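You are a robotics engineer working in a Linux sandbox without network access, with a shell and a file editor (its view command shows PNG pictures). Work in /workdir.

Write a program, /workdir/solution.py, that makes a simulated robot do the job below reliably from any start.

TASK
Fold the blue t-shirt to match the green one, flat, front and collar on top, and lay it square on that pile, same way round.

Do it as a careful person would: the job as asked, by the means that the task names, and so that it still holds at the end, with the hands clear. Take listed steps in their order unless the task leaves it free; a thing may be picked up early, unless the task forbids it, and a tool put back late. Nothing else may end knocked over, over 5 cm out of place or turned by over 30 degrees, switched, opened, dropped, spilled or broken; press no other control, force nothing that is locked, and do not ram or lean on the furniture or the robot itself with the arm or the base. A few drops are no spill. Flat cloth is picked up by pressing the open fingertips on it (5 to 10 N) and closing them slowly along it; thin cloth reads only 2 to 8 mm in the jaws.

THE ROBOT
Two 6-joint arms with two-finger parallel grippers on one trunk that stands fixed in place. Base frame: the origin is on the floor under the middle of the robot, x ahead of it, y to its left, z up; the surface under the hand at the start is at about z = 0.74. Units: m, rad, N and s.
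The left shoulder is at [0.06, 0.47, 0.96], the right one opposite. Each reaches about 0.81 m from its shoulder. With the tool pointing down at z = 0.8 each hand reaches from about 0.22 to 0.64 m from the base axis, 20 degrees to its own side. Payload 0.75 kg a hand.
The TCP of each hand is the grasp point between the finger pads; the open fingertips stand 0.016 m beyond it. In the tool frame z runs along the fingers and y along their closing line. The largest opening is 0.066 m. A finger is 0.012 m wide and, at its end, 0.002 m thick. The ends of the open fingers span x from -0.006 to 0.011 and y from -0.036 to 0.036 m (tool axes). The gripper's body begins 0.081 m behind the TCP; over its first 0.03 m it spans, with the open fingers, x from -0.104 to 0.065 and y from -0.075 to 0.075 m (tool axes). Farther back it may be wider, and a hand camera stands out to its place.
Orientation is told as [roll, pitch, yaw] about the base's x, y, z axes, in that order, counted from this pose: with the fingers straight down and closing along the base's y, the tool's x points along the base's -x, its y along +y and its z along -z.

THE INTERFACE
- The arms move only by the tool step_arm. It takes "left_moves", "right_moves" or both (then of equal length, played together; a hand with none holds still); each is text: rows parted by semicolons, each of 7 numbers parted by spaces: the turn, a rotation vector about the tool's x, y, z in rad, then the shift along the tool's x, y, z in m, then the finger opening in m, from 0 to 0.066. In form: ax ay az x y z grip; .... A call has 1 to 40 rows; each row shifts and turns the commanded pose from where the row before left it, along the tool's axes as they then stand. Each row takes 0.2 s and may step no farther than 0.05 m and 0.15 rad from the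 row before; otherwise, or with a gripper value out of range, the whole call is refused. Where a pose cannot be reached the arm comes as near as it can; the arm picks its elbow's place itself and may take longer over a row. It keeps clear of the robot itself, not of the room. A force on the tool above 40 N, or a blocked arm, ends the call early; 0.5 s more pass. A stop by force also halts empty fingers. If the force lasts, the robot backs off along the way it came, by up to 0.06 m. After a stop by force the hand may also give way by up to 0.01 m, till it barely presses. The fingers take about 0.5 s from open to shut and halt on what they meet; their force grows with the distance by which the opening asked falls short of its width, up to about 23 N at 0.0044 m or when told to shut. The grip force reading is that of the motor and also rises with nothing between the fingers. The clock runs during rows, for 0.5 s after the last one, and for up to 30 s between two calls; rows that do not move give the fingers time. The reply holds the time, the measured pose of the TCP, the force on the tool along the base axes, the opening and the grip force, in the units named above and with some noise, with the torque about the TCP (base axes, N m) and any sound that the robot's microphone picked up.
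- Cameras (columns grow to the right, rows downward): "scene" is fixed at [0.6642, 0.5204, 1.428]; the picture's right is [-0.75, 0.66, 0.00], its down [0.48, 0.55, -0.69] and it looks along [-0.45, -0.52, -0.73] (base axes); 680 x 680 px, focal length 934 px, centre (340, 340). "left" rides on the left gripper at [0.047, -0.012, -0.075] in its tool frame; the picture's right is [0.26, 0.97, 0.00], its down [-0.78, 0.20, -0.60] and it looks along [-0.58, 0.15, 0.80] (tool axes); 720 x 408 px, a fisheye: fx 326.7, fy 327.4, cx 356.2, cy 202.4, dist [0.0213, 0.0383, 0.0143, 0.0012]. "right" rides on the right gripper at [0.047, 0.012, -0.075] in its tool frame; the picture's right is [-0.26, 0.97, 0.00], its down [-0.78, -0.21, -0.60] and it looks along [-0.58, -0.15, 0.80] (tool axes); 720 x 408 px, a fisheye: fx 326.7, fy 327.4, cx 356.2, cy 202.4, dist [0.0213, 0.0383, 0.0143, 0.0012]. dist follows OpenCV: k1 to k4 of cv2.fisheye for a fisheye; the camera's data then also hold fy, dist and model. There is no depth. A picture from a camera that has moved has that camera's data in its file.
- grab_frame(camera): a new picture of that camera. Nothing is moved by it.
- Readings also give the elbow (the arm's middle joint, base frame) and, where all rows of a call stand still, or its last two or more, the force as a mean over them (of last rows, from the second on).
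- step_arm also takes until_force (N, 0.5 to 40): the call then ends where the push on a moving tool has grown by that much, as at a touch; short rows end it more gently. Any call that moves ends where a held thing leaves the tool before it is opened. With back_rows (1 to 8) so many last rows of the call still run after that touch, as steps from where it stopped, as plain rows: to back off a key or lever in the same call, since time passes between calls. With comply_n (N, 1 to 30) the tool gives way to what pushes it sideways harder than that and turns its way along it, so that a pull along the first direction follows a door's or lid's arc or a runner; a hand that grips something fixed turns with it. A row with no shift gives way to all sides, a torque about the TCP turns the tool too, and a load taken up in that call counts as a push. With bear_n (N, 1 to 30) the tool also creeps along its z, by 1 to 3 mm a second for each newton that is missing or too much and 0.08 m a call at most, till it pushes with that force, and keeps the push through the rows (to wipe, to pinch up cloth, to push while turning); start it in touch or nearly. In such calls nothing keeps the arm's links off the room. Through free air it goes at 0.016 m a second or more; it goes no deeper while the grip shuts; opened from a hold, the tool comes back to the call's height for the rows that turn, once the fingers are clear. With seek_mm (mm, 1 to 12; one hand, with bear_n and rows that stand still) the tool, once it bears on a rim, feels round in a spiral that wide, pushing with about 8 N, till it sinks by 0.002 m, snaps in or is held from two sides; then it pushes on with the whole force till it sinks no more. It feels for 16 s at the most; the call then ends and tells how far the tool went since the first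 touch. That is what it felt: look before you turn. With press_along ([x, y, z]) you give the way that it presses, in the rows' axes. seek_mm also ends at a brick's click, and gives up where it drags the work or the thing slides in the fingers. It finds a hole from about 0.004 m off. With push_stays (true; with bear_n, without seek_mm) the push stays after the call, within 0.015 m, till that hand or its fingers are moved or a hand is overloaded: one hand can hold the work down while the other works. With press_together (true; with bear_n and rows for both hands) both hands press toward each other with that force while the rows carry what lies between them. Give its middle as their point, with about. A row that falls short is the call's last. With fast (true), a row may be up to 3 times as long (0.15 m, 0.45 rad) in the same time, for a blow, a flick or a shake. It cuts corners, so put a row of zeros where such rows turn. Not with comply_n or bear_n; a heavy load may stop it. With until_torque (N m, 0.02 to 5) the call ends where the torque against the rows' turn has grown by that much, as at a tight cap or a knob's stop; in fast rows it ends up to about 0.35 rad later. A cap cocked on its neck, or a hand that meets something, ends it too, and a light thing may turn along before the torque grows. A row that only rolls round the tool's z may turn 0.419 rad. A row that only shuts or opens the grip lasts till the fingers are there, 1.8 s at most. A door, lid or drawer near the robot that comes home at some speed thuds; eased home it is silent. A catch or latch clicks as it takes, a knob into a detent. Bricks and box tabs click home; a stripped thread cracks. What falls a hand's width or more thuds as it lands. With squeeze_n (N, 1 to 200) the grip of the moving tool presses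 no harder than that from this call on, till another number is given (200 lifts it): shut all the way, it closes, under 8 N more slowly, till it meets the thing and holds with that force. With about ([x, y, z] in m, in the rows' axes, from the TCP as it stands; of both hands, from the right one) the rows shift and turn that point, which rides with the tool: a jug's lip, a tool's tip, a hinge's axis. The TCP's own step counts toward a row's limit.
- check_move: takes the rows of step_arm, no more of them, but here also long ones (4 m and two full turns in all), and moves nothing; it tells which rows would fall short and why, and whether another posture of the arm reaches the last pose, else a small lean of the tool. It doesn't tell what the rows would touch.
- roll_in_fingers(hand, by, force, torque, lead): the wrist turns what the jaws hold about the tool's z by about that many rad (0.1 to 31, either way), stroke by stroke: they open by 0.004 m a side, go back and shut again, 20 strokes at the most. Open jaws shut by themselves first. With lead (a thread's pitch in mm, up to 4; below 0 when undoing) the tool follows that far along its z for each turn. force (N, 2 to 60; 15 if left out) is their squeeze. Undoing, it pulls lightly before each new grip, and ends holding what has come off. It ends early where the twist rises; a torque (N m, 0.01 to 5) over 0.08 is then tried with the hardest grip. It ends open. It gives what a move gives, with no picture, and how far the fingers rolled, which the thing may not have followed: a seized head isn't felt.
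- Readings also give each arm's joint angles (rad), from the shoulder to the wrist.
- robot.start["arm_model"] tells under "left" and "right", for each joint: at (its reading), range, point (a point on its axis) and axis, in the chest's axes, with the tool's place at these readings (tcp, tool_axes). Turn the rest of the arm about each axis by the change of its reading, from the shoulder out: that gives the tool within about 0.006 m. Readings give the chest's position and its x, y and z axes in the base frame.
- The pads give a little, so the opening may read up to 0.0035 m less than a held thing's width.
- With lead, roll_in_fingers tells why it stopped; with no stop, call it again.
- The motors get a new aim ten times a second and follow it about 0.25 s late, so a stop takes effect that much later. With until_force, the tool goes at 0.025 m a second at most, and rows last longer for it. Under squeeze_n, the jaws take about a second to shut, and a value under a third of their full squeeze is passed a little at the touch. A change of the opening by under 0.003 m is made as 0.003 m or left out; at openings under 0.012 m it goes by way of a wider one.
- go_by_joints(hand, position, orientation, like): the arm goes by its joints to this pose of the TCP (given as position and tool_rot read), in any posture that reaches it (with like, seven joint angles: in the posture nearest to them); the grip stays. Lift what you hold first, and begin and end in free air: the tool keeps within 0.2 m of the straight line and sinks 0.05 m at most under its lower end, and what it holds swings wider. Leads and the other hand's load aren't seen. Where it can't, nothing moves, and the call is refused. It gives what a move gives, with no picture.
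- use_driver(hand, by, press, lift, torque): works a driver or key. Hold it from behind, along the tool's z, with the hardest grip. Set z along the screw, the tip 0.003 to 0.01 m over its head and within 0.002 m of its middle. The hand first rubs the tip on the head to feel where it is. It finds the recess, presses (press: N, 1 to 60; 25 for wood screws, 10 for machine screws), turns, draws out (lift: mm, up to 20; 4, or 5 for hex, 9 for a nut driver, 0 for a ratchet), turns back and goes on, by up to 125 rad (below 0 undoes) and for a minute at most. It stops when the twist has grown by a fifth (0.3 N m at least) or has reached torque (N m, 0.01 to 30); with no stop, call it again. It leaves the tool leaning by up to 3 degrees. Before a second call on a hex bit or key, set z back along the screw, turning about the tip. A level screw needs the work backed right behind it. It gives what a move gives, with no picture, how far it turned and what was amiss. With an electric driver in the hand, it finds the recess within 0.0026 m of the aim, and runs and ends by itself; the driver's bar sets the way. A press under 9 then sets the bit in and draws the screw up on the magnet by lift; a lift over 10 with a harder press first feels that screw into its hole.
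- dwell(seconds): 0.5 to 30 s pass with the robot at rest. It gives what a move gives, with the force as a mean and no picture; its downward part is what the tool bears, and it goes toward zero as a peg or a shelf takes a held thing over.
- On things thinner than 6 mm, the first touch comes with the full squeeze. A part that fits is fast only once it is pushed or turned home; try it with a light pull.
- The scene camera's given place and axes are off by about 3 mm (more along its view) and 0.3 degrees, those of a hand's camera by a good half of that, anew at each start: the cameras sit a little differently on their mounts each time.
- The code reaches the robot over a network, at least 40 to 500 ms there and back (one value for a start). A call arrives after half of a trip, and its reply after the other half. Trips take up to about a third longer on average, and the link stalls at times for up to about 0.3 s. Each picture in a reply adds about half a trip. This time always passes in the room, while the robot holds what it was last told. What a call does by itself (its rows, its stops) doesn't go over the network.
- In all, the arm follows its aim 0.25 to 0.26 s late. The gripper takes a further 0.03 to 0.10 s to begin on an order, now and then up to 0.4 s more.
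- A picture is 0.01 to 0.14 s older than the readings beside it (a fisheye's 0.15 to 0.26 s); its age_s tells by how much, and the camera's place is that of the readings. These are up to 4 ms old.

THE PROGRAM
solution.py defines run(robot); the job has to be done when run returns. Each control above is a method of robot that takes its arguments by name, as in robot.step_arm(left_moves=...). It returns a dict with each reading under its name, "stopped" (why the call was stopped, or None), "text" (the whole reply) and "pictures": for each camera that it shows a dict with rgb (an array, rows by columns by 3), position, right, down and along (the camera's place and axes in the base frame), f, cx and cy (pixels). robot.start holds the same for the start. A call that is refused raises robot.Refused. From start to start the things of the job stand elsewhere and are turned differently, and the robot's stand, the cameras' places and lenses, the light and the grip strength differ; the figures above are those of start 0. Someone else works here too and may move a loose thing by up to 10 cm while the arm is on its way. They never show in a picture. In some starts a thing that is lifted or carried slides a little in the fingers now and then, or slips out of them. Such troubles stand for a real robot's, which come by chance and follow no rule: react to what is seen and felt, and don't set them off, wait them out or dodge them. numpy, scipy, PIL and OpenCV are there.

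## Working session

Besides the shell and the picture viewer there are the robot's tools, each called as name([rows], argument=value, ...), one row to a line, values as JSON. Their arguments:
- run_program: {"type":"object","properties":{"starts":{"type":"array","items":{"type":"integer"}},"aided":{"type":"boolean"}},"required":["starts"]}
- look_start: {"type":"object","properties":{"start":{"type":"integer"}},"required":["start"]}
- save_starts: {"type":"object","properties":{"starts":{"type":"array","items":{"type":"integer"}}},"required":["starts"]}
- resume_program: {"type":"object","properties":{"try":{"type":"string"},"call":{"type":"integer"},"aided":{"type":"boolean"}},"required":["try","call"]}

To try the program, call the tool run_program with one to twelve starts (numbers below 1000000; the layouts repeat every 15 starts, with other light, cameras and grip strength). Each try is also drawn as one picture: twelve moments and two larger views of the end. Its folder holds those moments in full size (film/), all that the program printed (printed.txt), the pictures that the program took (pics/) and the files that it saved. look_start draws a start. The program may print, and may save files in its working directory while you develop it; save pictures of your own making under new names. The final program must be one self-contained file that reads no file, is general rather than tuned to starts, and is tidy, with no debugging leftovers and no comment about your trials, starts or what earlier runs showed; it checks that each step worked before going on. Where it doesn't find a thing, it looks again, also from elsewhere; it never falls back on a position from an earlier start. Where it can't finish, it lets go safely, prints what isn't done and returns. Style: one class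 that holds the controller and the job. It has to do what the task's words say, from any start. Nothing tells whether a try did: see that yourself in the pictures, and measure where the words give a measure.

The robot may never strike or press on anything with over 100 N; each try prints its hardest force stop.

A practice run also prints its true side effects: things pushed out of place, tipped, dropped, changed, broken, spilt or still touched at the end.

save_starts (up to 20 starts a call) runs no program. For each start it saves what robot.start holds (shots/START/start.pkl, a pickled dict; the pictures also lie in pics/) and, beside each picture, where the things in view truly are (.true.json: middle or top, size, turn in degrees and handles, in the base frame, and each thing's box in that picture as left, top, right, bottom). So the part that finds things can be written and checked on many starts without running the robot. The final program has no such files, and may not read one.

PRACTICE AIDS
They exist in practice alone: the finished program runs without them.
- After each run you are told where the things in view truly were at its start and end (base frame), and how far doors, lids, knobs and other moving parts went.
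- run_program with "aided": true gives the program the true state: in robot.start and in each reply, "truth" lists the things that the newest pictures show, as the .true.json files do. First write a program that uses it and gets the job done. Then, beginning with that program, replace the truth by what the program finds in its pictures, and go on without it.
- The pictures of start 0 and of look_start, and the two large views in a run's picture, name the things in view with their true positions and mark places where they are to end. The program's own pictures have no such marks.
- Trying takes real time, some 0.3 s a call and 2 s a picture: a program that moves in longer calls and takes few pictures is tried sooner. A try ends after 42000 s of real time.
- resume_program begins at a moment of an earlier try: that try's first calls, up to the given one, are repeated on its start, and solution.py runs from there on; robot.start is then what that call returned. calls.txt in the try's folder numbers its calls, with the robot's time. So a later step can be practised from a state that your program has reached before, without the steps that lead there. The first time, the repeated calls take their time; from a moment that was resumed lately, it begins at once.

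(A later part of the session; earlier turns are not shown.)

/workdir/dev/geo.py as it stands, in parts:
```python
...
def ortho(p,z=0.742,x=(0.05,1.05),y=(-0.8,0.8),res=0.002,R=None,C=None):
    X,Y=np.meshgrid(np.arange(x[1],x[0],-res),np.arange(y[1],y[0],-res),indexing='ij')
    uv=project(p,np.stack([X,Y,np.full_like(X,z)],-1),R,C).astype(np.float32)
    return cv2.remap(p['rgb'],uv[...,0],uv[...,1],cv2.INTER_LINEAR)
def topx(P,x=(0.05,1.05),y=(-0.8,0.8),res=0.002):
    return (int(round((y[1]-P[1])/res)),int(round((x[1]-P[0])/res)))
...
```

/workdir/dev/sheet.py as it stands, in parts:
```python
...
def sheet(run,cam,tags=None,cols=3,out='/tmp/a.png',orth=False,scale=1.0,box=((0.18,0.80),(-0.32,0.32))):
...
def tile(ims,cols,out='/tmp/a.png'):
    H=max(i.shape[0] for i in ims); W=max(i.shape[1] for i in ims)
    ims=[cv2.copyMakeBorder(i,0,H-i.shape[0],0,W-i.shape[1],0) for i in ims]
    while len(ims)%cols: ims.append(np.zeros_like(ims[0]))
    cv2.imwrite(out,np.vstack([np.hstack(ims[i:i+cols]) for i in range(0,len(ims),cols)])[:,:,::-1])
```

```bash
cd /workdir; cat dev/geo.py dev/sheet.py dev/fake.py; cat shots/0/pics/*scene*.true.json | head -60
```

```text
import numpy as np, cv2, pickle, json
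from scipy.spatial.transform import Rotation as Rot
def camR(p): return np.array([p['right'],p['down'],p['along']],float).T
def project(p,P,R=None,C=None):
    R=camR(p) if R is None else R
    C=np.array(p['position']) if C is None else C
    q=(np.asarray(P,float)-C)@R
    if p.get('model')=='fisheye':
        r=np.hypot(q[...,0],q[...,1])+1e-12; th=np.arctan2(r,q[...,2]); k=p['dist']; t2=th*th
        d=th*(1+t2*(k[0]+t2*(k[1]+t2*(k[2]+t2*k[3]))))
        return np.stack([p['cx']+p['f']*d*q[...,0]/r,p['cy']+p['fy']*d*q[...,1]/r],-1)
    z=np.where(q[...,2]>1e-3,q[...,2],1e-3)
    return np.stack([p['cx']+p['f']*q[...,0]/z,p['cy']+p['f']*q[...,1]/z],-1)
def rays(p,uv):
    uv=np.asarray(uv,float)
    x=(uv[...,0]-p['cx'])/p['f']; y=(uv[...,1]-p['cy'])/p.get('fy',p['f'])
    if p.get('model')=='fisheye':
        d=np.hypot(x,y)+1e-12; th=d.copy(); k=p['dist']
        for _ in range(8):
            t2=th*th
            th=th-(th*(1+t2*(k[0]+t2*(k[1]+t2*(k[2]+t2*k[3]))))-d)/(1+t2*(3*k[0]+t2*(5*k[1]+t2*(7*k[2]+t2*9*k[3]))))
        return np.stack([np.sin(th)*x/d,np.sin(th)*y/d,np.cos(th)],-1)
    v=np.stack([x,y,np.ones_like(x)],-1); return v/np.linalg.norm(v,axis=-1,keepdims=True)
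def onplane(p,uv,z,R=None,C=None):
    R=camR(p) if R is None else R
    C=np.array(p['position']) if C is None else C
    d=rays(p,uv)@R.T
    return C+d*((z-C[2])/d[...,2])[...,None]
def ortho(p,z=0.742,x=(0.05,1.05),y=(-0.8,0.8),res=0.002,R=None,C=None):
    X,Y=np.meshgrid(np.arange(x[1],x[0],-res),np.arange(y[1],y[0],-res),indexing='ij')
    uv=project(p,np.stack([X,Y,np.full_like(X,z)],-1),R,C).astype(np.float32)
    return cv2.remap(p['rgb'],uv[...,0],uv[...,1],cv2.INTER_LINEAR)
def topx(P,x=(0.05,1.05),y=(-0.8,0.8),res=0.002):
    return (int(round((y[1]-P[1])/res)),int(round((x[1]-P[0])/res)))
def load_start(i):
    s=pickle.load(open(f'/workdir/shots/{i}/start.pkl','rb')); T={}
    for c in ['scene','left','right']:
        for o in json.load(open(f'/workdir/shots/{i}/pics/000_{c}.true.json'))['things']: T[o['name']]=o
    return s,T
import sys,pickle,numpy as np,cv2
from geo import *
def sheet(run,cam,tags=None,cols=3,out='/tmp/a.png',orth=False,scale=1.0,box=((0.18,0.80),(-0.32,0.32))):
    L=pickle.load(open(f'/workdir/runs/{run}/log.pkl','rb')); ims=[]
    for e in L:
        if e['cam'] in cam.split(',') and (not tags or e['tag'] in tags):
            im=ortho(e['pic'],0.745,box[0],box[1],0.00125) if orth else e['pic']['rgb'].copy()
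            g=np.percentile(im,97); im=np.clip(im*(235/max(g,60)),0,255).astype(np.uint8)
            im=cv2.resize(im,None,fx=scale,fy=scale,interpolation=cv2.INTER_AREA)
            cv2.putText(im,e['tag']+' '+e['cam'],(5,18),0,0.6,(255,255,0),2); ims.append(im)
    return ims
def tile(ims,cols,out='/tmp/a.png'):
    H=max(i.shape[0] for i in ims); W=max(i.shape[1] for i in ims)
    ims=[cv2.copyMakeBorder(i,0,H-i.shape[0],0,W-i.shape[1],0) for i in ims]
    while len(ims)%cols: ims.append(np.zeros_like(ims[0]))
    cv2.imwrite(out,np.vstack([np.hstack(ims[i:i+cols]) for i in range(0,len(ims),cols)])[:,:,::-1])
# kinematic stand-in for the robot: checks row limits and counts time
import numpy as np, pickle, json, sys
from scipy.spatial.transform import Rotation as Rot
from geo import load_start
R0=np.diag([-1.,1.,-1.])
class Fake:
    class Refused(Exception): pass
    def __init__(s,i):
        s.start,T=load_start(i); s.start['truth']=list(T.values()); s.t=0
        s.p={h:np.array(s.start[h+'_position']) for h in('left','right')}; s.R={h:Rot.from_euler('xyz',s.start[h+'_tool_rot']).as_matrix()@R0 for h in s.p}; s.g={h:.066 for h in s.p}
    def rep(s):
        r=dict(s.start); r['time_s']=round(s.t,1)
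        for h in s.p: r[h+'_position']=s.p[h].tolist(); r[h+'_tool_rot']=Rot.from_matrix(s.R[h]@R0).as_euler('xyz').tolist(); r[h+'_opening']=max(s.g[h],0.004)
        return r
    def step_arm(s,left_moves=None,right_moves=None,fast=False,**kw):
        n=0; k=3 if fast else 1
        for h,m in(('left',left_moves),('right',right_moves)):
            if not m: continue
            rows=[np.array(r.split(),float) for r in m.split(';')]; n=len(rows); assert n<=40
            for r in rows:
                assert np.linalg.norm(r[:3])<=0.15*k and np.linalg.norm(r[3:6])<=0.05*k and 0<=r[6]<=0.066,r
                s.p[h]=s.p[h]+s.R[h]@r[3:6]; s.R[h]=s.R[h]@Rot.from_rotvec(r[:3]).as_matrix(); s.g[h]=r[6]
                d=np.linalg.norm(s.p[h]-0.2*s.R[h][:,2]-[0.06,0.47 if h=='left' else -0.47,0.96])
                if d>0.595 and s.t<float(__import__('os').environ.get('TMAX',1e9)): print('!! reach',h,s.p[h].round(3),round(d,3))
        s.t+=0.2*n+0.7; return s.rep()
    def grab_frame(s,camera): s.t+=0.25; return s.rep()
    def check_move(s,**k): return {}
if __name__=='__main__':
    sys.path.insert(0,'/workdir'); import solution
    for i in sys.argv[1:]: solution.run(Fake(int(i)))
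{"time_s": 0.0, "things": [{"name": "blue t-shirt", "centre": [0.522, 0.172, 0.742], "corners": [[0.675, 0.403, 0.743], [0.319, 0.372, 0.742], [0.268, 0.043, 0.742], [0.596, -0.095, 0.743]], "top_z": 0.748, "own_corners": [[0.268, 0.043, 0.742], [0.319, 0.372, 0.742], [0.675, 0.403, 0.743], [0.596, -0.095, 0.743]], "lies_open": 1.0, "neck": [0.722, 0.141, 0.742], "box": [0, 358, 541, 680]}, {"name": "folded green t-shirt", "centre": [0.499, -0.256, 0.771], "size": [0.189, 0.229, 0.021], "yaw": -83.0, "tilt": 0, "foot_top_z": [0.761, 0.782], "box": [0, 203, 91, 333]}, {"name": "folded red t-shirt", "centre": [0.501, -0.26, 0.75], "size": [0.189, 0.229, 0.021], "yaw": -85.0, "tilt": 0, "foot_top_z": [0.738, 0.762], "box": [0, 273, 96, 346]}]}
```

View /workdir/start0/pics/000_scene.png

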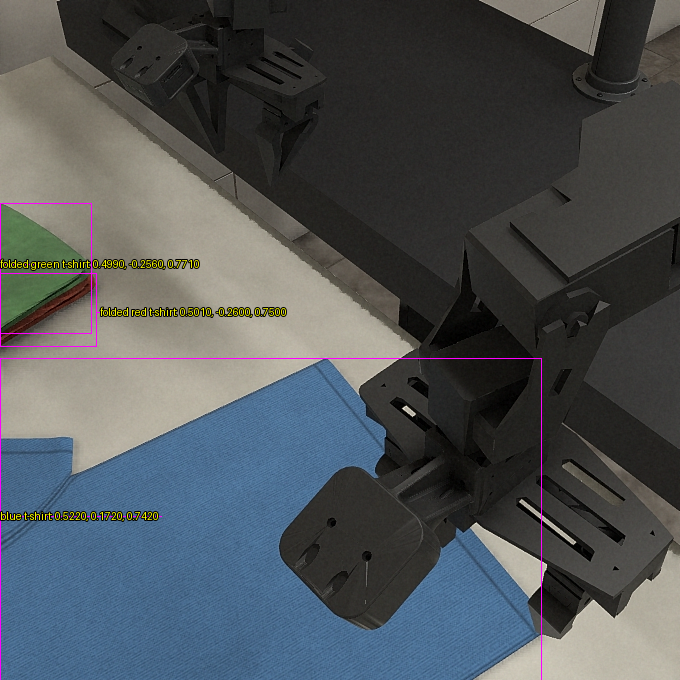

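```bash
cd /workdir/dev; python3 -c "
from sheet import *
ims=[]
for r in ['004_start12','004_start3']:
    ims+=sheet(r,'scene',['Llook','Hlook','Tshut','Tup'],scale=0.7)
    ims+=sheet(r,'left',['Tover','Tmid','Tdown','Tend'],scale=0.66)
tile(ims,4)
"
```

```text
(no output)
```

View /tmp/a.png

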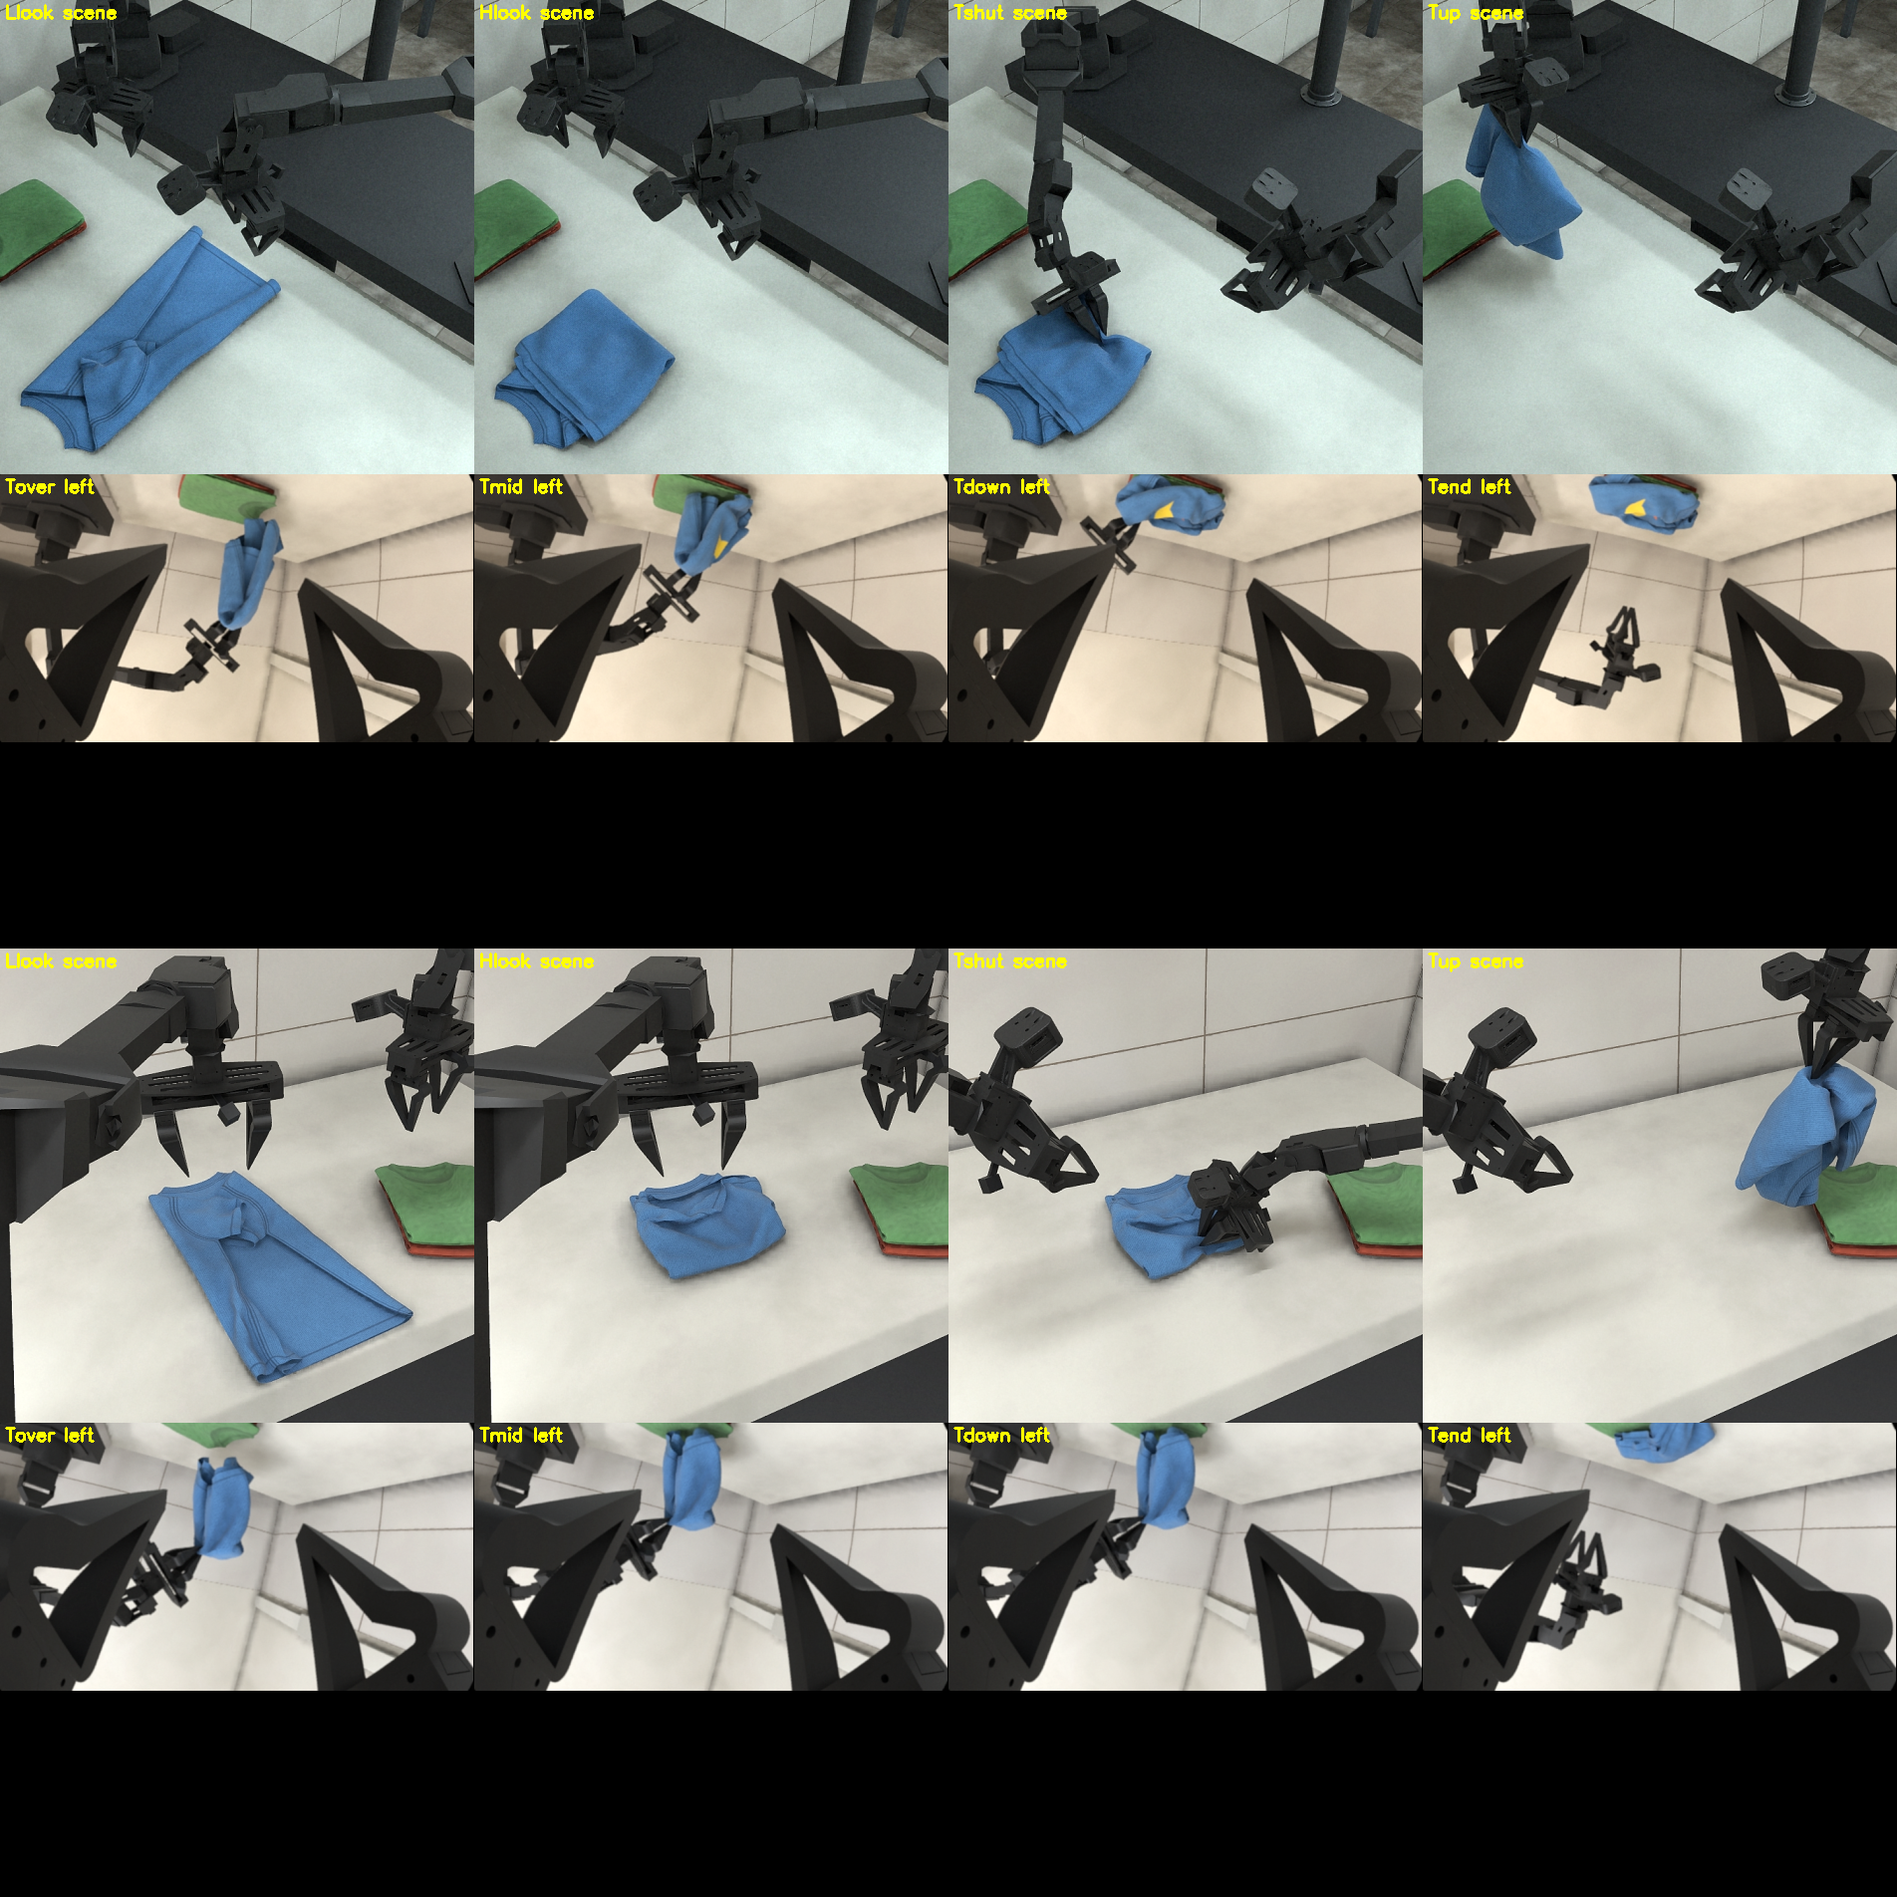

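```bash
cd /workdir/runs; cut -c1-210 004_start12/log.txt | head -70; cat 004_start12/calls.txt | cut -c1-100 | head -20; ls 004_start12
```

```text
start    t=0.0 w=0 l tip=[0.352, 0.226, 0.987] err=[0, 0, 0] rerr=[0.0, 0.0, 0.0] F=[-0.3, 0.1, -0.4] o=0.0659 g=0.0 
start    t=0.0 w=0 r tip=[0.352, -0.038, 0.988] err=[0, 0, 0] rerr=[0.0, 0.0, 0.0] F=[-0.8, 0.3, -0.4] o=0.0659 g=0.0 
{'A': 0.091, 'D': 0.03, 'cuff': False, 'two': False, 'hv': 0.068, 'hu': 0.03, 'hy': 0, 'tw': 0.055, 'tt': 0, 'u0': 0.2, 'tilt': 35, 'pre': False}
R left [ 0.29093569 -0.06713669] [-45.   2.]
R right [ 0.62877186 -0.12323745] [15. 25.]
Rpress   t=3.2 w=24 l tip=[0.296, -0.069, 0.743] err=[5, -2, 14] rerr=[-0.6, -0.6, 0.3] F=[-2.9, 5.2, 11.0] o=0.0361 g=0.2 
Rpress   t=3.2 w=24 r tip=[0.63, -0.119, 0.742] err=[1, 4, 13] rerr=[0.6, -0.1, 0.1] F=[-7.6, -5.0, 6.3] o=0.0359 g=0.1 
  truth Rpress [[0.289, -0.078, 0.742], [0.255, 0.253, 0.742], [0.591, 0.374, 0.743], [0.643, -0.126, 0.741]] neck [0.704, 0.132, 0.742] top 0.748 c [[0.643, -0.126, 0.741], [0.591, 0.374, 0.743], [0.255, 0.253
Rshut    t=9.5 w=282 l tip=[0.298, -0.071, 0.743] err=[7, -4, 14] rerr=[-0.9, -0.9, 0.2] F=[0.22, 1.26, 12.23] o=0.0 g=22.5 
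Rshut    t=9.5 w=282 r tip=[0.632, -0.117, 0.742] err=[3, 6, 13] rerr=[1.1, -0.7, -0.0] F=[-4.5, -2.54, 4.81] o=0.0025 g=8.6 
  truth Rshut [[0.291, -0.079, 0.741], [0.247, 0.234, 0.742], [0.575, 0.358, 0.742], [0.637, -0.12, 0.743]] neck [0.694, 0.118, 0.742] top 0.758 c [[0.646, -0.116, 0.747], [0.575, 0.358, 0.742], [0.247, 0.234, 
Rdrag    t=12.5 w=380 l tip=[0.28, -0.138, 0.765] err=[1, 8, -17] rerr=[2.3, 0.3, 0.3] F=[-2.4, 3.2, -2.0] o=0.0 g=22.2 
Rdrag    t=12.5 w=380 r tip=[0.576, -0.244, 0.809] err=[-4, 3, -18] rerr=[0.0, 1.5, 0.2] F=[3.7, 1.8, -1.7] o=0.0025 g=8.7 
  truth Rdrag [[0.268, -0.141, 0.742], [0.312, 0.18, 0.742], [0.669, 0.208, 0.742], [0.577, -0.254, 0.807]] neck [0.708, -0.057, 0.742] top 0.826 c [[0.669, 0.208, 0.742], [0.312, 0.18, 0.742], [0.268, -0.141, 
Rdown    t=15.9 w=510 l tip=[0.29, -0.043, 0.747] err=[1, 1, -3] rerr=[0.5, -0.3, 0.1] F=[2.4, -4.4, 0.4] o=0.0 g=22.7 
Rdown    t=15.9 w=510 r tip=[0.606, 0.006, 0.76] err=[-1, -1, 4] rerr=[-0.2, 0.7, -0.2] F=[-6.2, -5.8, 2.8] o=0.0025 g=7.9 
  truth Rdown [[0.277, -0.067, 0.748], [0.312, 0.18, 0.742], [0.669, 0.208, 0.742], [0.6, 0.003, 0.767]] neck [0.708, -0.056, 0.742] top 0.776 c [[0.669, 0.208, 0.742], [0.312, 0.18, 0.742], [0.272, -0.087, 0.7
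Rlook    t=20.2 w=717 l tip=[0.399, 0.168, 0.983] err=[-1, -2, -17] rerr=[1.3, 1.1, -0.4] F=[0.6, -0.8, -2.8] o=0.0659 g=0.1 
Rlook    t=20.2 w=717 r tip=[0.403, -0.129, 0.987] err=[3, 1, -13] rerr=[-0.3, 0.7, -0.2] F=[1.7, 1.1, -2.9] o=0.0659 g=0.0 
  truth Rlook [[0.277, -0.067, 0.748], [0.312, 0.18, 0.742], [0.669, 0.208, 0.742], [0.597, 0.01, 0.77]] neck [0.708, -0.056, 0.742] top 0.775 c [[0.669, 0.208, 0.742], [0.312, 0.18, 0.742], [0.272, -0.088, 0.7
pose [0.27546928 0.01908779] -9.8484558293927
L left [0.64993025 0.20515347] [-15.  19.]
L right [0.30473798 0.16806537] [70. 30.]
Lpress   t=24.5 w=755 l tip=[0.654, 0.202, 0.744] err=[4, -3, 15] rerr=[-0.8, -0.7, 0.1] F=[-8.4, 4.4, 9.3] o=0.0361 g=0.0 
Lpress   t=24.5 w=755 r tip=[0.309, 0.169, 0.739] err=[4, 1, 10] rerr=[0.1, -0.8, 0.0] F=[-3.6, -8.7, 4.9] o=0.0357 g=0.5 
  truth Lpress [[0.276, -0.065, 0.748], [0.313, 0.182, 0.741], [0.673, 0.205, 0.742], [0.597, 0.01, 0.77]] neck [0.708, -0.056, 0.742] top 0.775 c [[0.673, 0.205, 0.742], [0.313, 0.182, 0.741], [0.271, -0.085, 
Lshut    t=26.6 w=849 l tip=[0.654, 0.2, 0.744] err=[4, -5, 15] rerr=[-1.0, -0.9, 0.1] F=[-6.3, 2.77, 9.14] o=0.0019 g=30.2 
Lshut    t=26.6 w=849 r tip=[0.309, 0.171, 0.739] err=[4, 3, 10] rerr=[0.4, -0.7, -0.0] F=[-2.49, -8.7, 3.99] o=0.0 g=23.6 
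  truth Lshut [[0.276, -0.043, 0.747], [0.299, 0.192, 0.741], [0.671, 0.205, 0.75], [0.59, 0.058, 0.772]] neck [0.702, -0.021, 0.742] top 0.772 c [[0.671, 0.205, 0.75], [0.299, 0.192, 0.741], [0.27, -0.066, 0.7
Ldrag    t=29.4 w=954 l tip=[0.599, 0.265, 0.771] err=[-5, -1, -21] rerr=[0.3, 1.4, -0.5] F=[9.5, -4.8, -2.2] o=0.0019 g=30.0 
Ldrag    t=29.4 w=954 r tip=[0.294, 0.176, 0.759] err=[1, -8, -23] rerr=[-2.3, 0.4, -0.0] F=[-0.6, -1.9, -3.1] o=0.0 g=23.4 
  truth Ldrag [[0.285, -0.049, 0.747], [0.285, 0.199, 0.742], [0.613, 0.274, 0.767], [0.585, 0.097, 0.772]] neck [0.709, 0.039, 0.742] top 0.779 c [[0.726, -0.015, 0.742], [0.613, 0.274, 0.767], [0.285, 0.199, 
Ldown    t=33.0 w=1068 l tip=[0.604, 0.0, 0.756] err=[-1, 3, 0] rerr=[0.6, 0.4, -0.1] F=[-6.7, 6.9, 2.1] o=0.0019 g=30.3 
Ldown    t=33.0 w=1068 r tip=[0.295, 0.086, 0.759] err=[2, 5, 9] rerr=[1.1, -0.9, 0.1] F=[-0.3, -1.1, 0.4] o=0.0 g=23.5 
  truth Ldown [[0.285, -0.049, 0.747], [0.282, 0.128, 0.747], [0.615, 0.002, 0.769], [0.585, 0.054, 0.756]] neck [0.709, 0.039, 0.742] top 0.773 c [[0.727, -0.014, 0.742], [0.699, 0.127, 0.752], [0.285, 0.147, 
Llook    t=37.1 w=1152 l tip=[0.403, 0.167, 0.988] err=[3, -3, -12] rerr=[0.5, 0.6, 0.3] F=[5.7, -5.0, 1.6] o=0.0657 g=0.0 
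Llook    t=37.1 w=1152 r tip=[0.399, -0.129, 0.986] err=[-1, 1, -14] rerr=[-1.0, 1.0, 0.4] F=[0.0, 0.5, -1.5] o=0.0655 g=0.1 
  truth Llook [[0.285, -0.049, 0.747], [0.282, 0.128, 0.747], [0.618, 0.012, 0.763], [0.585, 0.065, 0.762]] neck [0.709, 0.04, 0.742] top 0.773 c [[0.725, -0.014, 0.742], [0.699, 0.131, 0.745], [0.285, 0.15, 0.
strip [0.2835 0.039 ] 0.1346549330802082 0.22202026934494065 0.42550117508650903
Hpress   t=41.4 w=1183 l tip=[0.285, 0.103, 0.745] err=[6, -4, 16] rerr=[-1.4, -1.2, -0.5] F=[-5.6, 18.9, 27.9] o=0.0405 g=2.8 
Hpress   t=41.4 w=1183 r tip=[0.283, -0.026, 0.742] err=[3, 3, 13] rerr=[0.8, -0.7, 0.1] F=[-2.3, -7.8, 12.2] o=0.0401 g=0.7 
  truth Hpress [[0.285, -0.048, 0.747], [0.283, 0.127, 0.747], [0.618, 0.012, 0.763], [0.585, 0.065, 0.762]] neck [0.709, 0.04, 0.742] top 0.773 c [[0.725, -0.014, 0.742], [0.699, 0.131, 0.745], [0.285, 0.149, 
SHORT    t=43.0 w=1238 l tip=[0.285, 0.102, 0.745] err=[5, -5, 16] rerr=[-1.5, -1.2, -0.3] F=[-6.9, 19.07, 31.71] o=0.0023 g=30.1 stopped in row 1 (right hand): the force on the tool passed its limit at 40 N (t
    ['stops so far: 1, the hardest at 40 N', 'stopped in row 1 (right hand): the force on the tool passed its limit at 40 N (the readings are from after the stop); the commanded pose is now the measured one']
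SHORT    t=43.0 w=1238 r tip=[0.283, -0.024, 0.742] err=[2, 5, 13] rerr=[1.1, -0.7, 0.1] F=[-3.45, -9.15, 12.63] o=0.0328 g=0.4 stopped in row 1 (right hand): the force on the tool passed its limit at 40 N (the
    ['stops so far: 1, the hardest at 40 N', 'stopped in row 1 (right hand): the force on the tool passed its limit at 40 N (the readings are from after the stop); the commanded pose is now the measured one']
Hshut    t=43.0 w=1238 l tip=[0.285, 0.102, 0.745] err=[0, 0, 0] rerr=[0.0, 0.0, 0.0] F=[-6.9, 19.07, 31.71] o=0.0023 g=30.1 stopped in row 1 (right hand): the force on the tool passed its limit at 40 N (the re
Hshut    t=43.0 w=1238 r tip=[0.283, -0.024, 0.742] err=[0, 0, 0] rerr=[0.0, 0.0, 0.0] F=[-3.45, -9.15, 12.63] o=0.0328 g=0.4 stopped in row 1 (right hand): the force on the tool passed its limit at 40 N (the r
    ['stops so far: 1, the hardest at 40 N', 'stopped in row 1 (right hand): the force on the tool passed its limit at 40 N (the readings are from after the stop); the commanded pose is now the measured one']
  truth Hshut [[0.279, -0.045, 0.747], [0.278, 0.124, 0.756], [0.599, 0.008, 0.763], [0.57, 0.065, 0.762]] neck [0.696, 0.034, 0.742] top 0.771 c [[0.712, -0.02, 0.742], [0.689, 0.125, 0.746], [0.27, 0.137, 0.7
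Htop     t=46.2 w=1358 l tip=[0.462, 0.106, 0.925] err=[-4, -2, 0] rerr=[-0.5, 0.4, -0.3] F=[-5.5, 1.9, -0.4] o=0.0023 g=30.2 
Htop     t=46.2 w=1358 r tip=[0.462, -0.027, 0.928] err=[-4, 1, 3] rerr=[0.6, 0.2, -0.1] F=[-5.9, -3.2, -1.6] o=0.0023 g=29.8 
    ['stops so far: 1, the hardest at 40 N']
  truth Htop [[0.52, -0.068, 0.892], [0.5, 0.128, 0.914], [0.599, 0.008, 0.763], [0.571, 0.065, 0.762]] neck [0.696, 0.034, 0.742] top 0.937 c [[0.689, 0.125, 0.746], [0.454, 0.15, 0.873], [0.427, -0.05, 0.815]
Hdown    t=49.0 w=1446 l tip=[0.64, 0.102, 0.773] err=[-7, -6, -2] rerr=[0.0, 1.3, -0.5] F=[-8.5, 2.6, 2.2] o=0.0023 g=29.6 
Hdown    t=49.0 w=1446 r tip=[0.641, -0.024, 0.776] err=[-7, 5, 1] rerr=[0.0, 0.6, 0.6] F=[-7.1, -1.4, 3.0] o=0.0023 g=29.9 
    ['stops so far: 1, the hardest at 40 N']
  truth Hdown [[0.64, -0.036, 0.754], [0.652, 0.125, 0.757], [0.61, 0.007, 0.76], [0.584, 0.067, 0.76]] neck [0.704, 0.03, 0.742] top 0.802 c [[0.701, 0.12, 0.744], [0.488, 0.143, 0.765], [0.489, -0.039, 0.767]
Hlook    t=54.4 w=1560 l tip=[0.403, 0.173, 0.983] err=[3, 3, -17] rerr=[1.0, 1.6, -0.1] F=[0.4, 0.0, -3.1] o=0.0659 g=0.0 
Hlook    t=54.4 w=1560 r tip=[0.402, -0.132, 0.985] err=[2, -2, -15] rerr=[-1.2, 1.2, 0.0] F=[-0.2, 0.5, -2.7] o=0.0659 g=0.1 
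    ['stops so far: 1, the hardest at 40 N']
  truth Hlook [[0.64, -0.036, 0.754], [0.654, 0.127, 0.754], [0.608, 0.008, 0.76], [0.583, 0.067, 0.76]] neck [0.705, 0.03, 0.742] top 0.797 c [[0.702, 0.121, 0.745], [0.484, 0.145, 0.759], [0.483, -0.038, 0.77
packet [0.4835 0.0535] -6.056129722757957 0.1830027322200409 0.2227431255953817
Tpress   t=59.6 w=1598 r tip=[0.503, 0.056, 0.748] err=[2, 4, 19] rerr=[1.2, -0.7, 0.3] F=[-5.5, -4.8, 9.9] o=0.0559 g=0.1 
    ['stops so far: 1, the hardest at 40 N']
  truth Tpress [[0.64, -0.035, 0.754], [0.657, 0.128, 0.754], [0.609, 0.01, 0.759], [0.586, 0.07, 0.76]] neck [0.706, 0.029, 0.742] top 0.799 c [[0.705, 0.121, 0.744], [0.487, 0.147, 0.759], [0.487, -0.032, 0.7
Tshut    t=65.6 w=1844 r tip=[0.507, 0.056, 0.748] err=[6, 4, 19] rerr=[1.6, -1.1, -0.2] F=[-4.04, -4.29, 8.91] o=0.0071 g=9.2 
    ['stops so far: 1, the hardest at 40 N']
  truth Tshut [[0.626, -0.034, 0.754], [0.646, 0.129, 0.754], [0.595, 0.011, 0.759], [0.574, 0.071, 0.76]] neck [0.694, 0.029, 0.742] top 0.796 c [[0.706, -0.027, 0.742], [0.694, 0.121, 0.746], [0.47, 0.137, 0.
  truth Tshut [[0.626, -0.034, 0.754], [0.646, 0.129, 0.754], [0.595, 0.011, 0.759], [0.574, 0.071, 0.76]] neck [0.694, 0.029, 0.742] top 0.796 c [[0.706, -0.027, 0.742], [0.694, 0.121, 0.746], [0.47, 0.137, 0.
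1 3.2 s step_arm
2 3.4 s grab_frame
3 3.7 s grab_frame
4 9.5 s step_arm
5 9.7 s grab_frame
6 10.1 s grab_frame
7 12.5 s step_arm
8 12.7 s grab_frame
9 15.9 s step_arm
10 16.1 s grab_frame
11 16.4 s grab_frame
12 16.7 s grab_frame
13 20.2 s step_arm
14 20.4 s grab_frame
15 20.7 s grab_frame
16 21.0 s grab_frame
17 24.5 s step_arm
18 24.7 s grab_frame
19 25.0 s grab_frame
20 26.6 s step_arm
calls.txt
film
film.png
log.pkl
log.txt
pics
printed.txt
solution.py
```

```bash
cd /workdir/dev; cat > ov.py <<'E'
from sheet import *
import sys
HALF=[(0,0.1665),(0.262,0.1665),(0.247,0.207),(0.340,0.259),(0.402,0.15),(0.437,0.068),(0.450,0.054),(0.436,0.0)]
OUT=np.array(HALF+[(u,-v) for u,v in HALF[-2::-1]])
def dirs(a): return np.array([np.cos(a),np.sin(a)]),np.array([-np.sin(a),np.cos(a)])
ims=[]
for r in sys.argv[1:]:
    L=pickle.load(open(f'/workdir/runs/{r}/log.pkl','rb'))
    for e in L:
        if e['tag']=='Rpress':
            h=e['cam']; b=[o for o in e['read']['truth'] if 'blue' in o['name']]
            if not b: continue
            b=b[0]; c=np.array(b['own_corners'])[:,:2]; m=(c[0]+c[1])/2; d=np.array(b['neck'])[:2]-m; a=np.arctan2(d[1],d[0]); U,V=dirs(a); m=m-0.004*U
            p=np.array(e['read'][h+'_position']); box=((p[0]-0.11,p[0]+0.11),(p[1]-0.11,p[1]+0.11))
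            im=ortho(e['pic'],0.742,*box,0.0007); im=np.clip(im*(235/np.percentile(im,97)),0,255).astype(np.uint8)
            P=np.array([topx(m+u*U+v*V,*box,0.0007) for u,v in OUT]); cv2.polylines(im,[P],True,(255,0,0),1)
            cv2.putText(im,r[4:]+h,(5,15),0,0.5,(255,255,0),1); ims.append(im)
tile(ims,4)
E
python3 ov.py 004_start12 004_start0 004_start1 004_start3 004_start2 004_start8 004_start13 004_start4
```

```text
Traceback (most recent call last):
  File "/workdir/dev/ov.py", line 14, in <module>
    p=np.array(e['read'][h+'_position']); box=((p[0]-0.11,p[0]+0.11),(p[1]-0.11,p[1]+0.11))
               ~~~~~~~~~^^^^^^^^^^^^^^^
KeyError: 'left_position'
```

View /tmp/a.png

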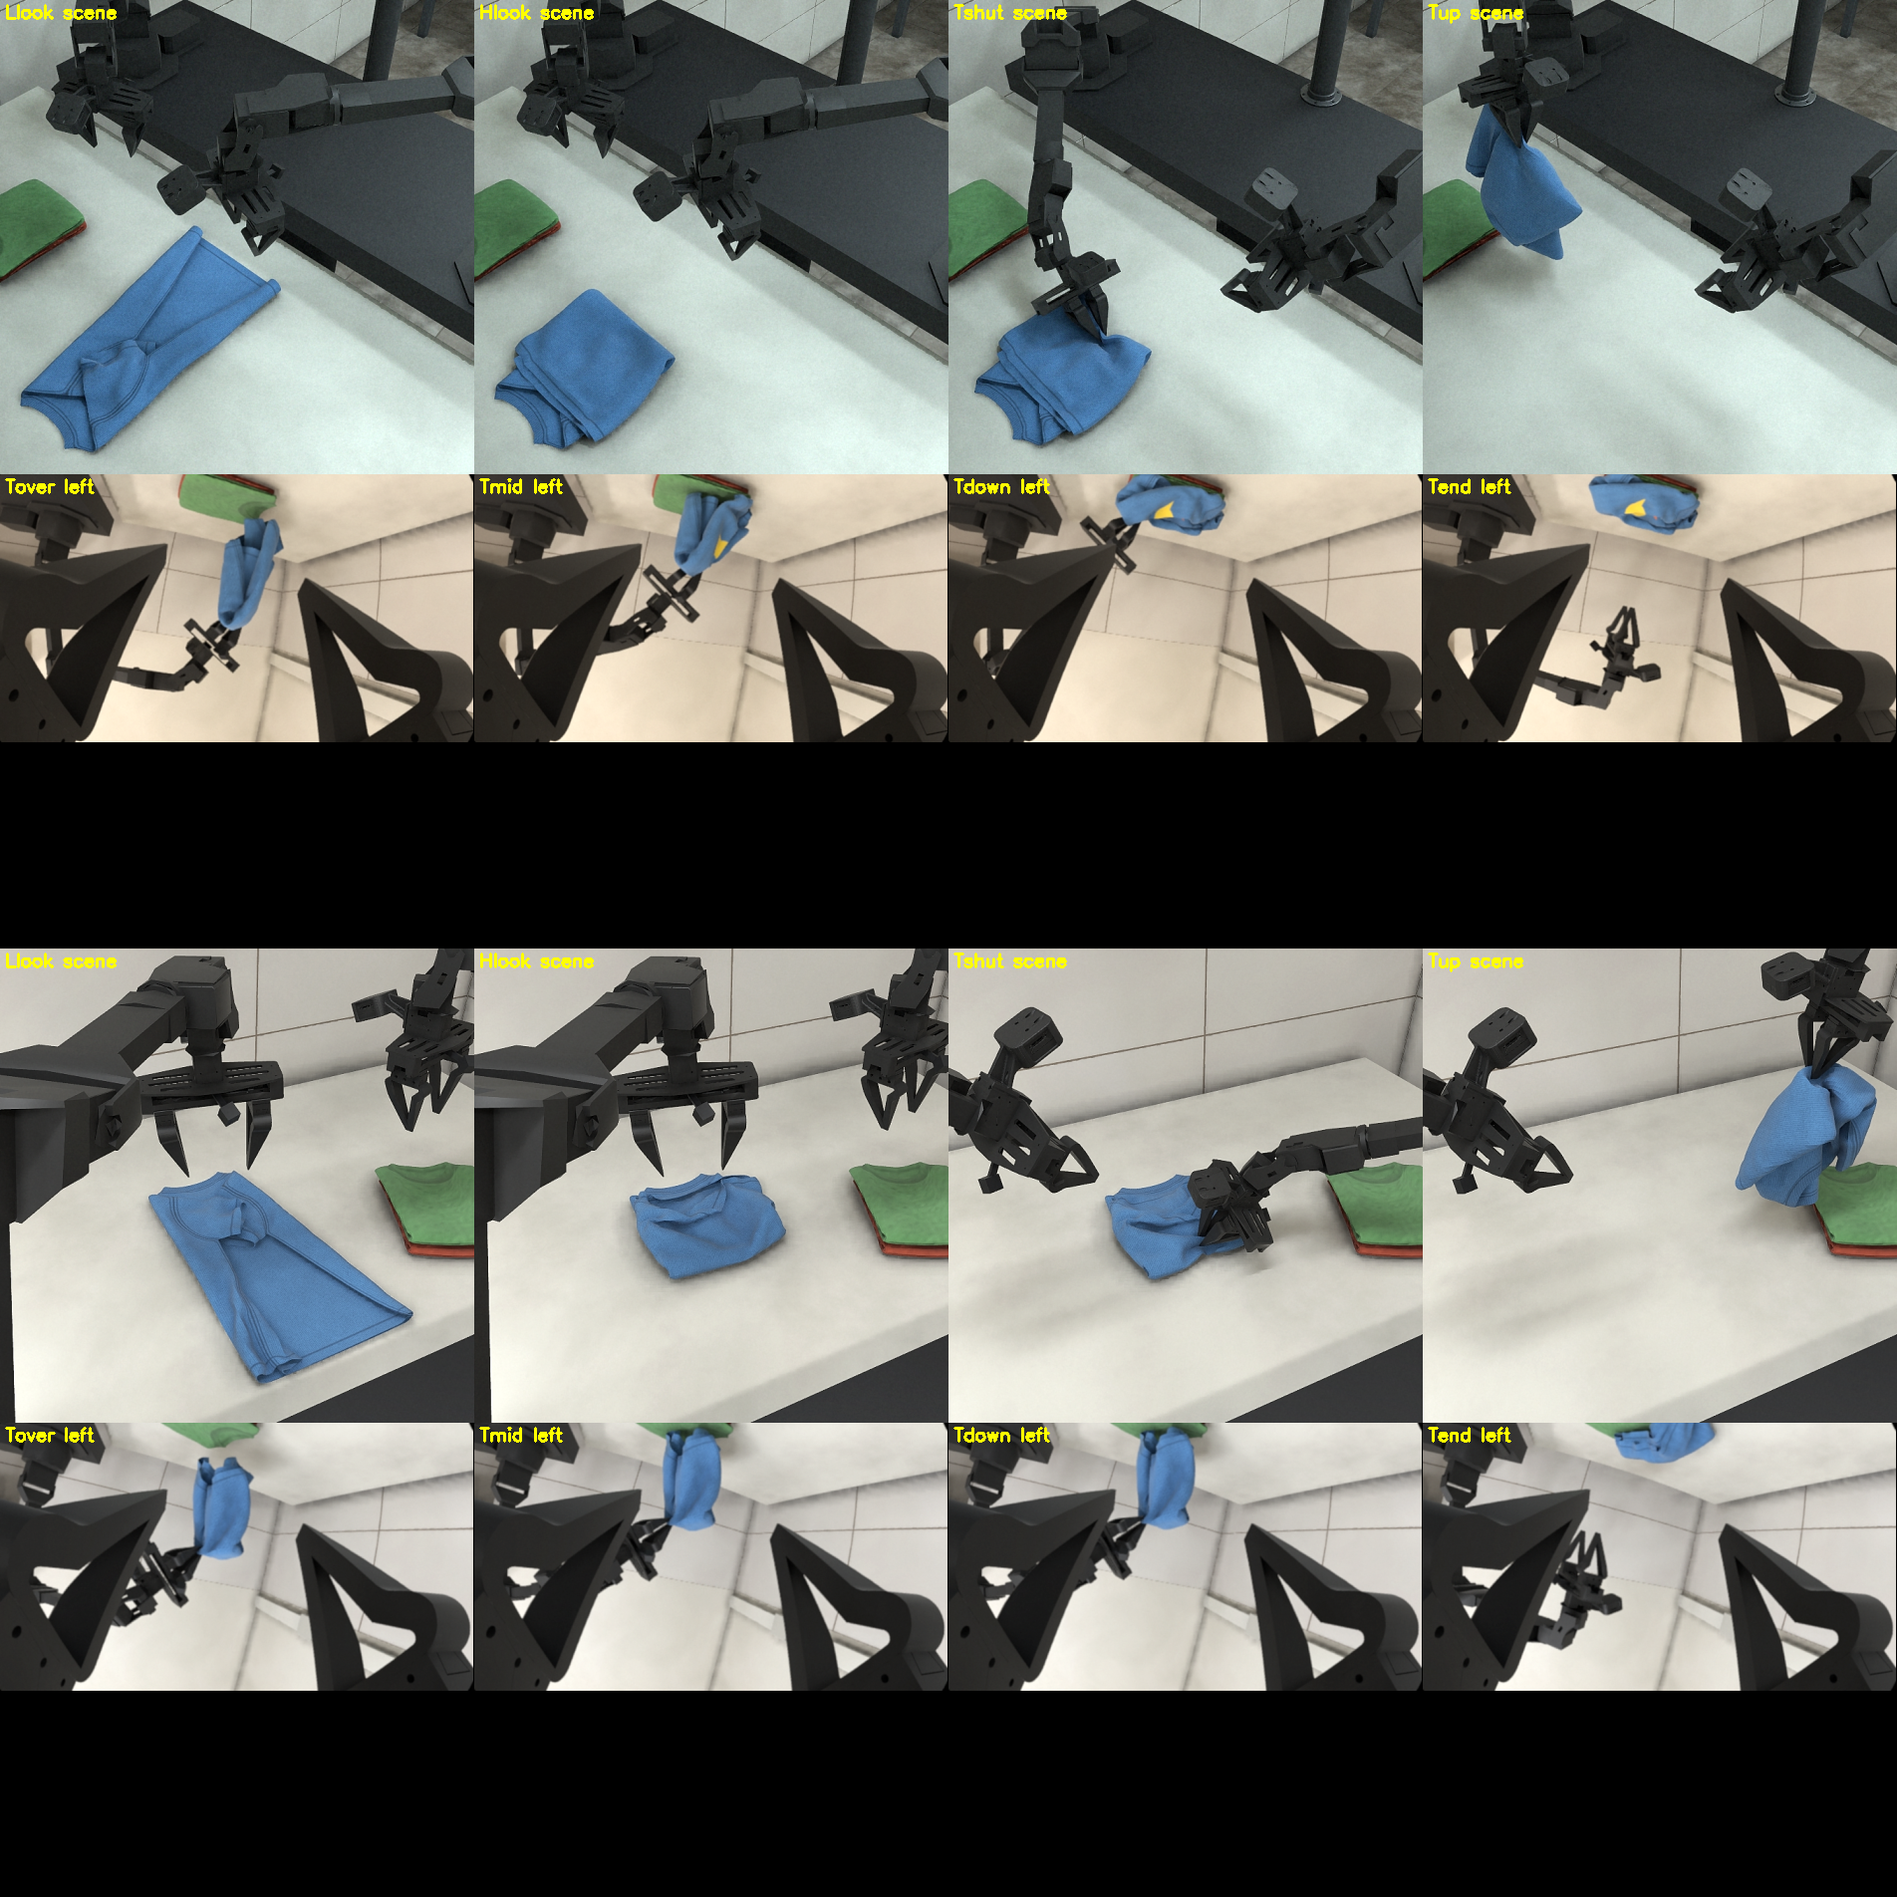

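```bash
cd /workdir/dev; rm /tmp/a.png; sed -i "s/e\['read'\]\[h+'_position'\]/e['last'][h+'_position']/" ov.py; python3 ov.py 004_start12 004_start0 004_start1 004_start3 004_start2 004_start8 004_start13 004_start4
```

```text
(no output)
```

View /tmp/a.png

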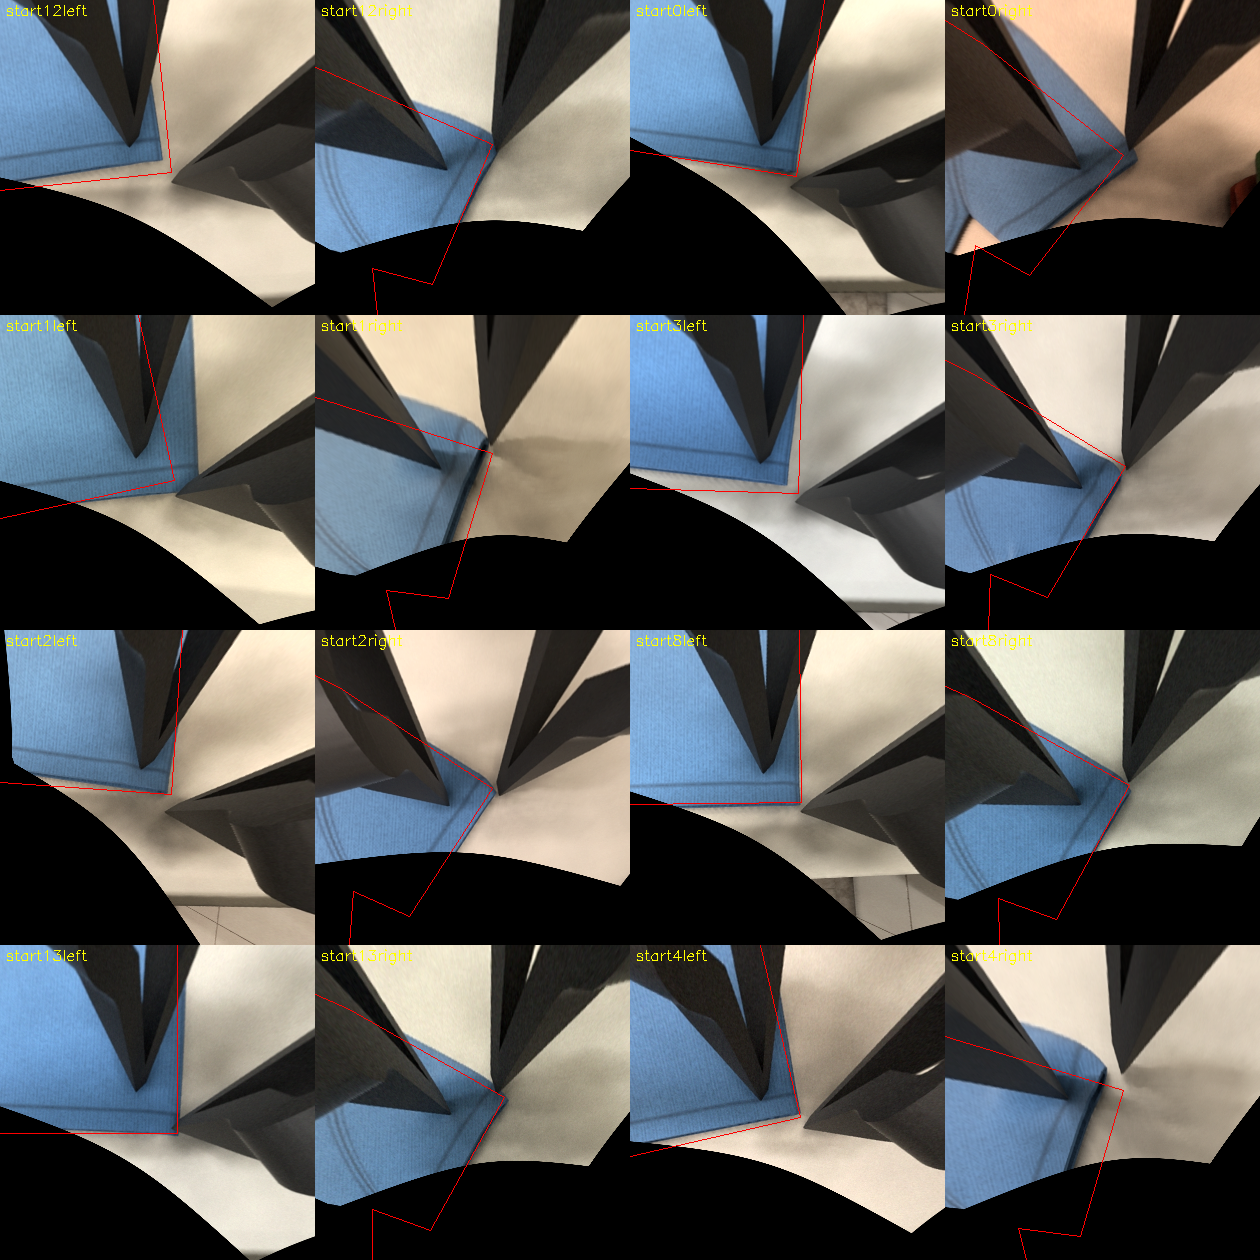

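```bash
cd /workdir/dev; rm /tmp/a.png; python3 -c "
from sheet import *
ims=[]
for r in ['12','0','1','3','2','8','13','4']:
    a=sheet('004_start'+r,'scene',['Llook'],orth=True,scale=0.75,box=((0.22,0.78),(-0.13,0.2)))
    b=sheet('004_start'+r,'right',['Llook'],orth=True,scale=0.75,box=((0.22,0.78),(-0.13,0.2)))
    for i in a+b: cv2.putText(i,r,(5,40),0,0.6,(255,0,0),2)
    ims+=a+b
tile(ims,8)
"; for r in 12 0 1 3 2 8 13 4; do echo $r $(grep -E '^(R|L)shut' ../runs/004_start$r/log.txt | sed 's/.* o=//; s/ g=.*//'); done
```

```text
12 0.0 0.0025 0.0019 0.0
0 0.0067 0.003 0.0045 0.0
1 0.0022 0.0025 0.0018 0.0015
3 0.0 0.0022 0.0019 0.0014
2 0.0011 0.0037 0.003 0.0
8 0.0024 0.0031 0.0015 0.0
13 0.0022 0.003 0.0028 0.0018
4 0.0018 0.0016 0.0019 0.0019
```

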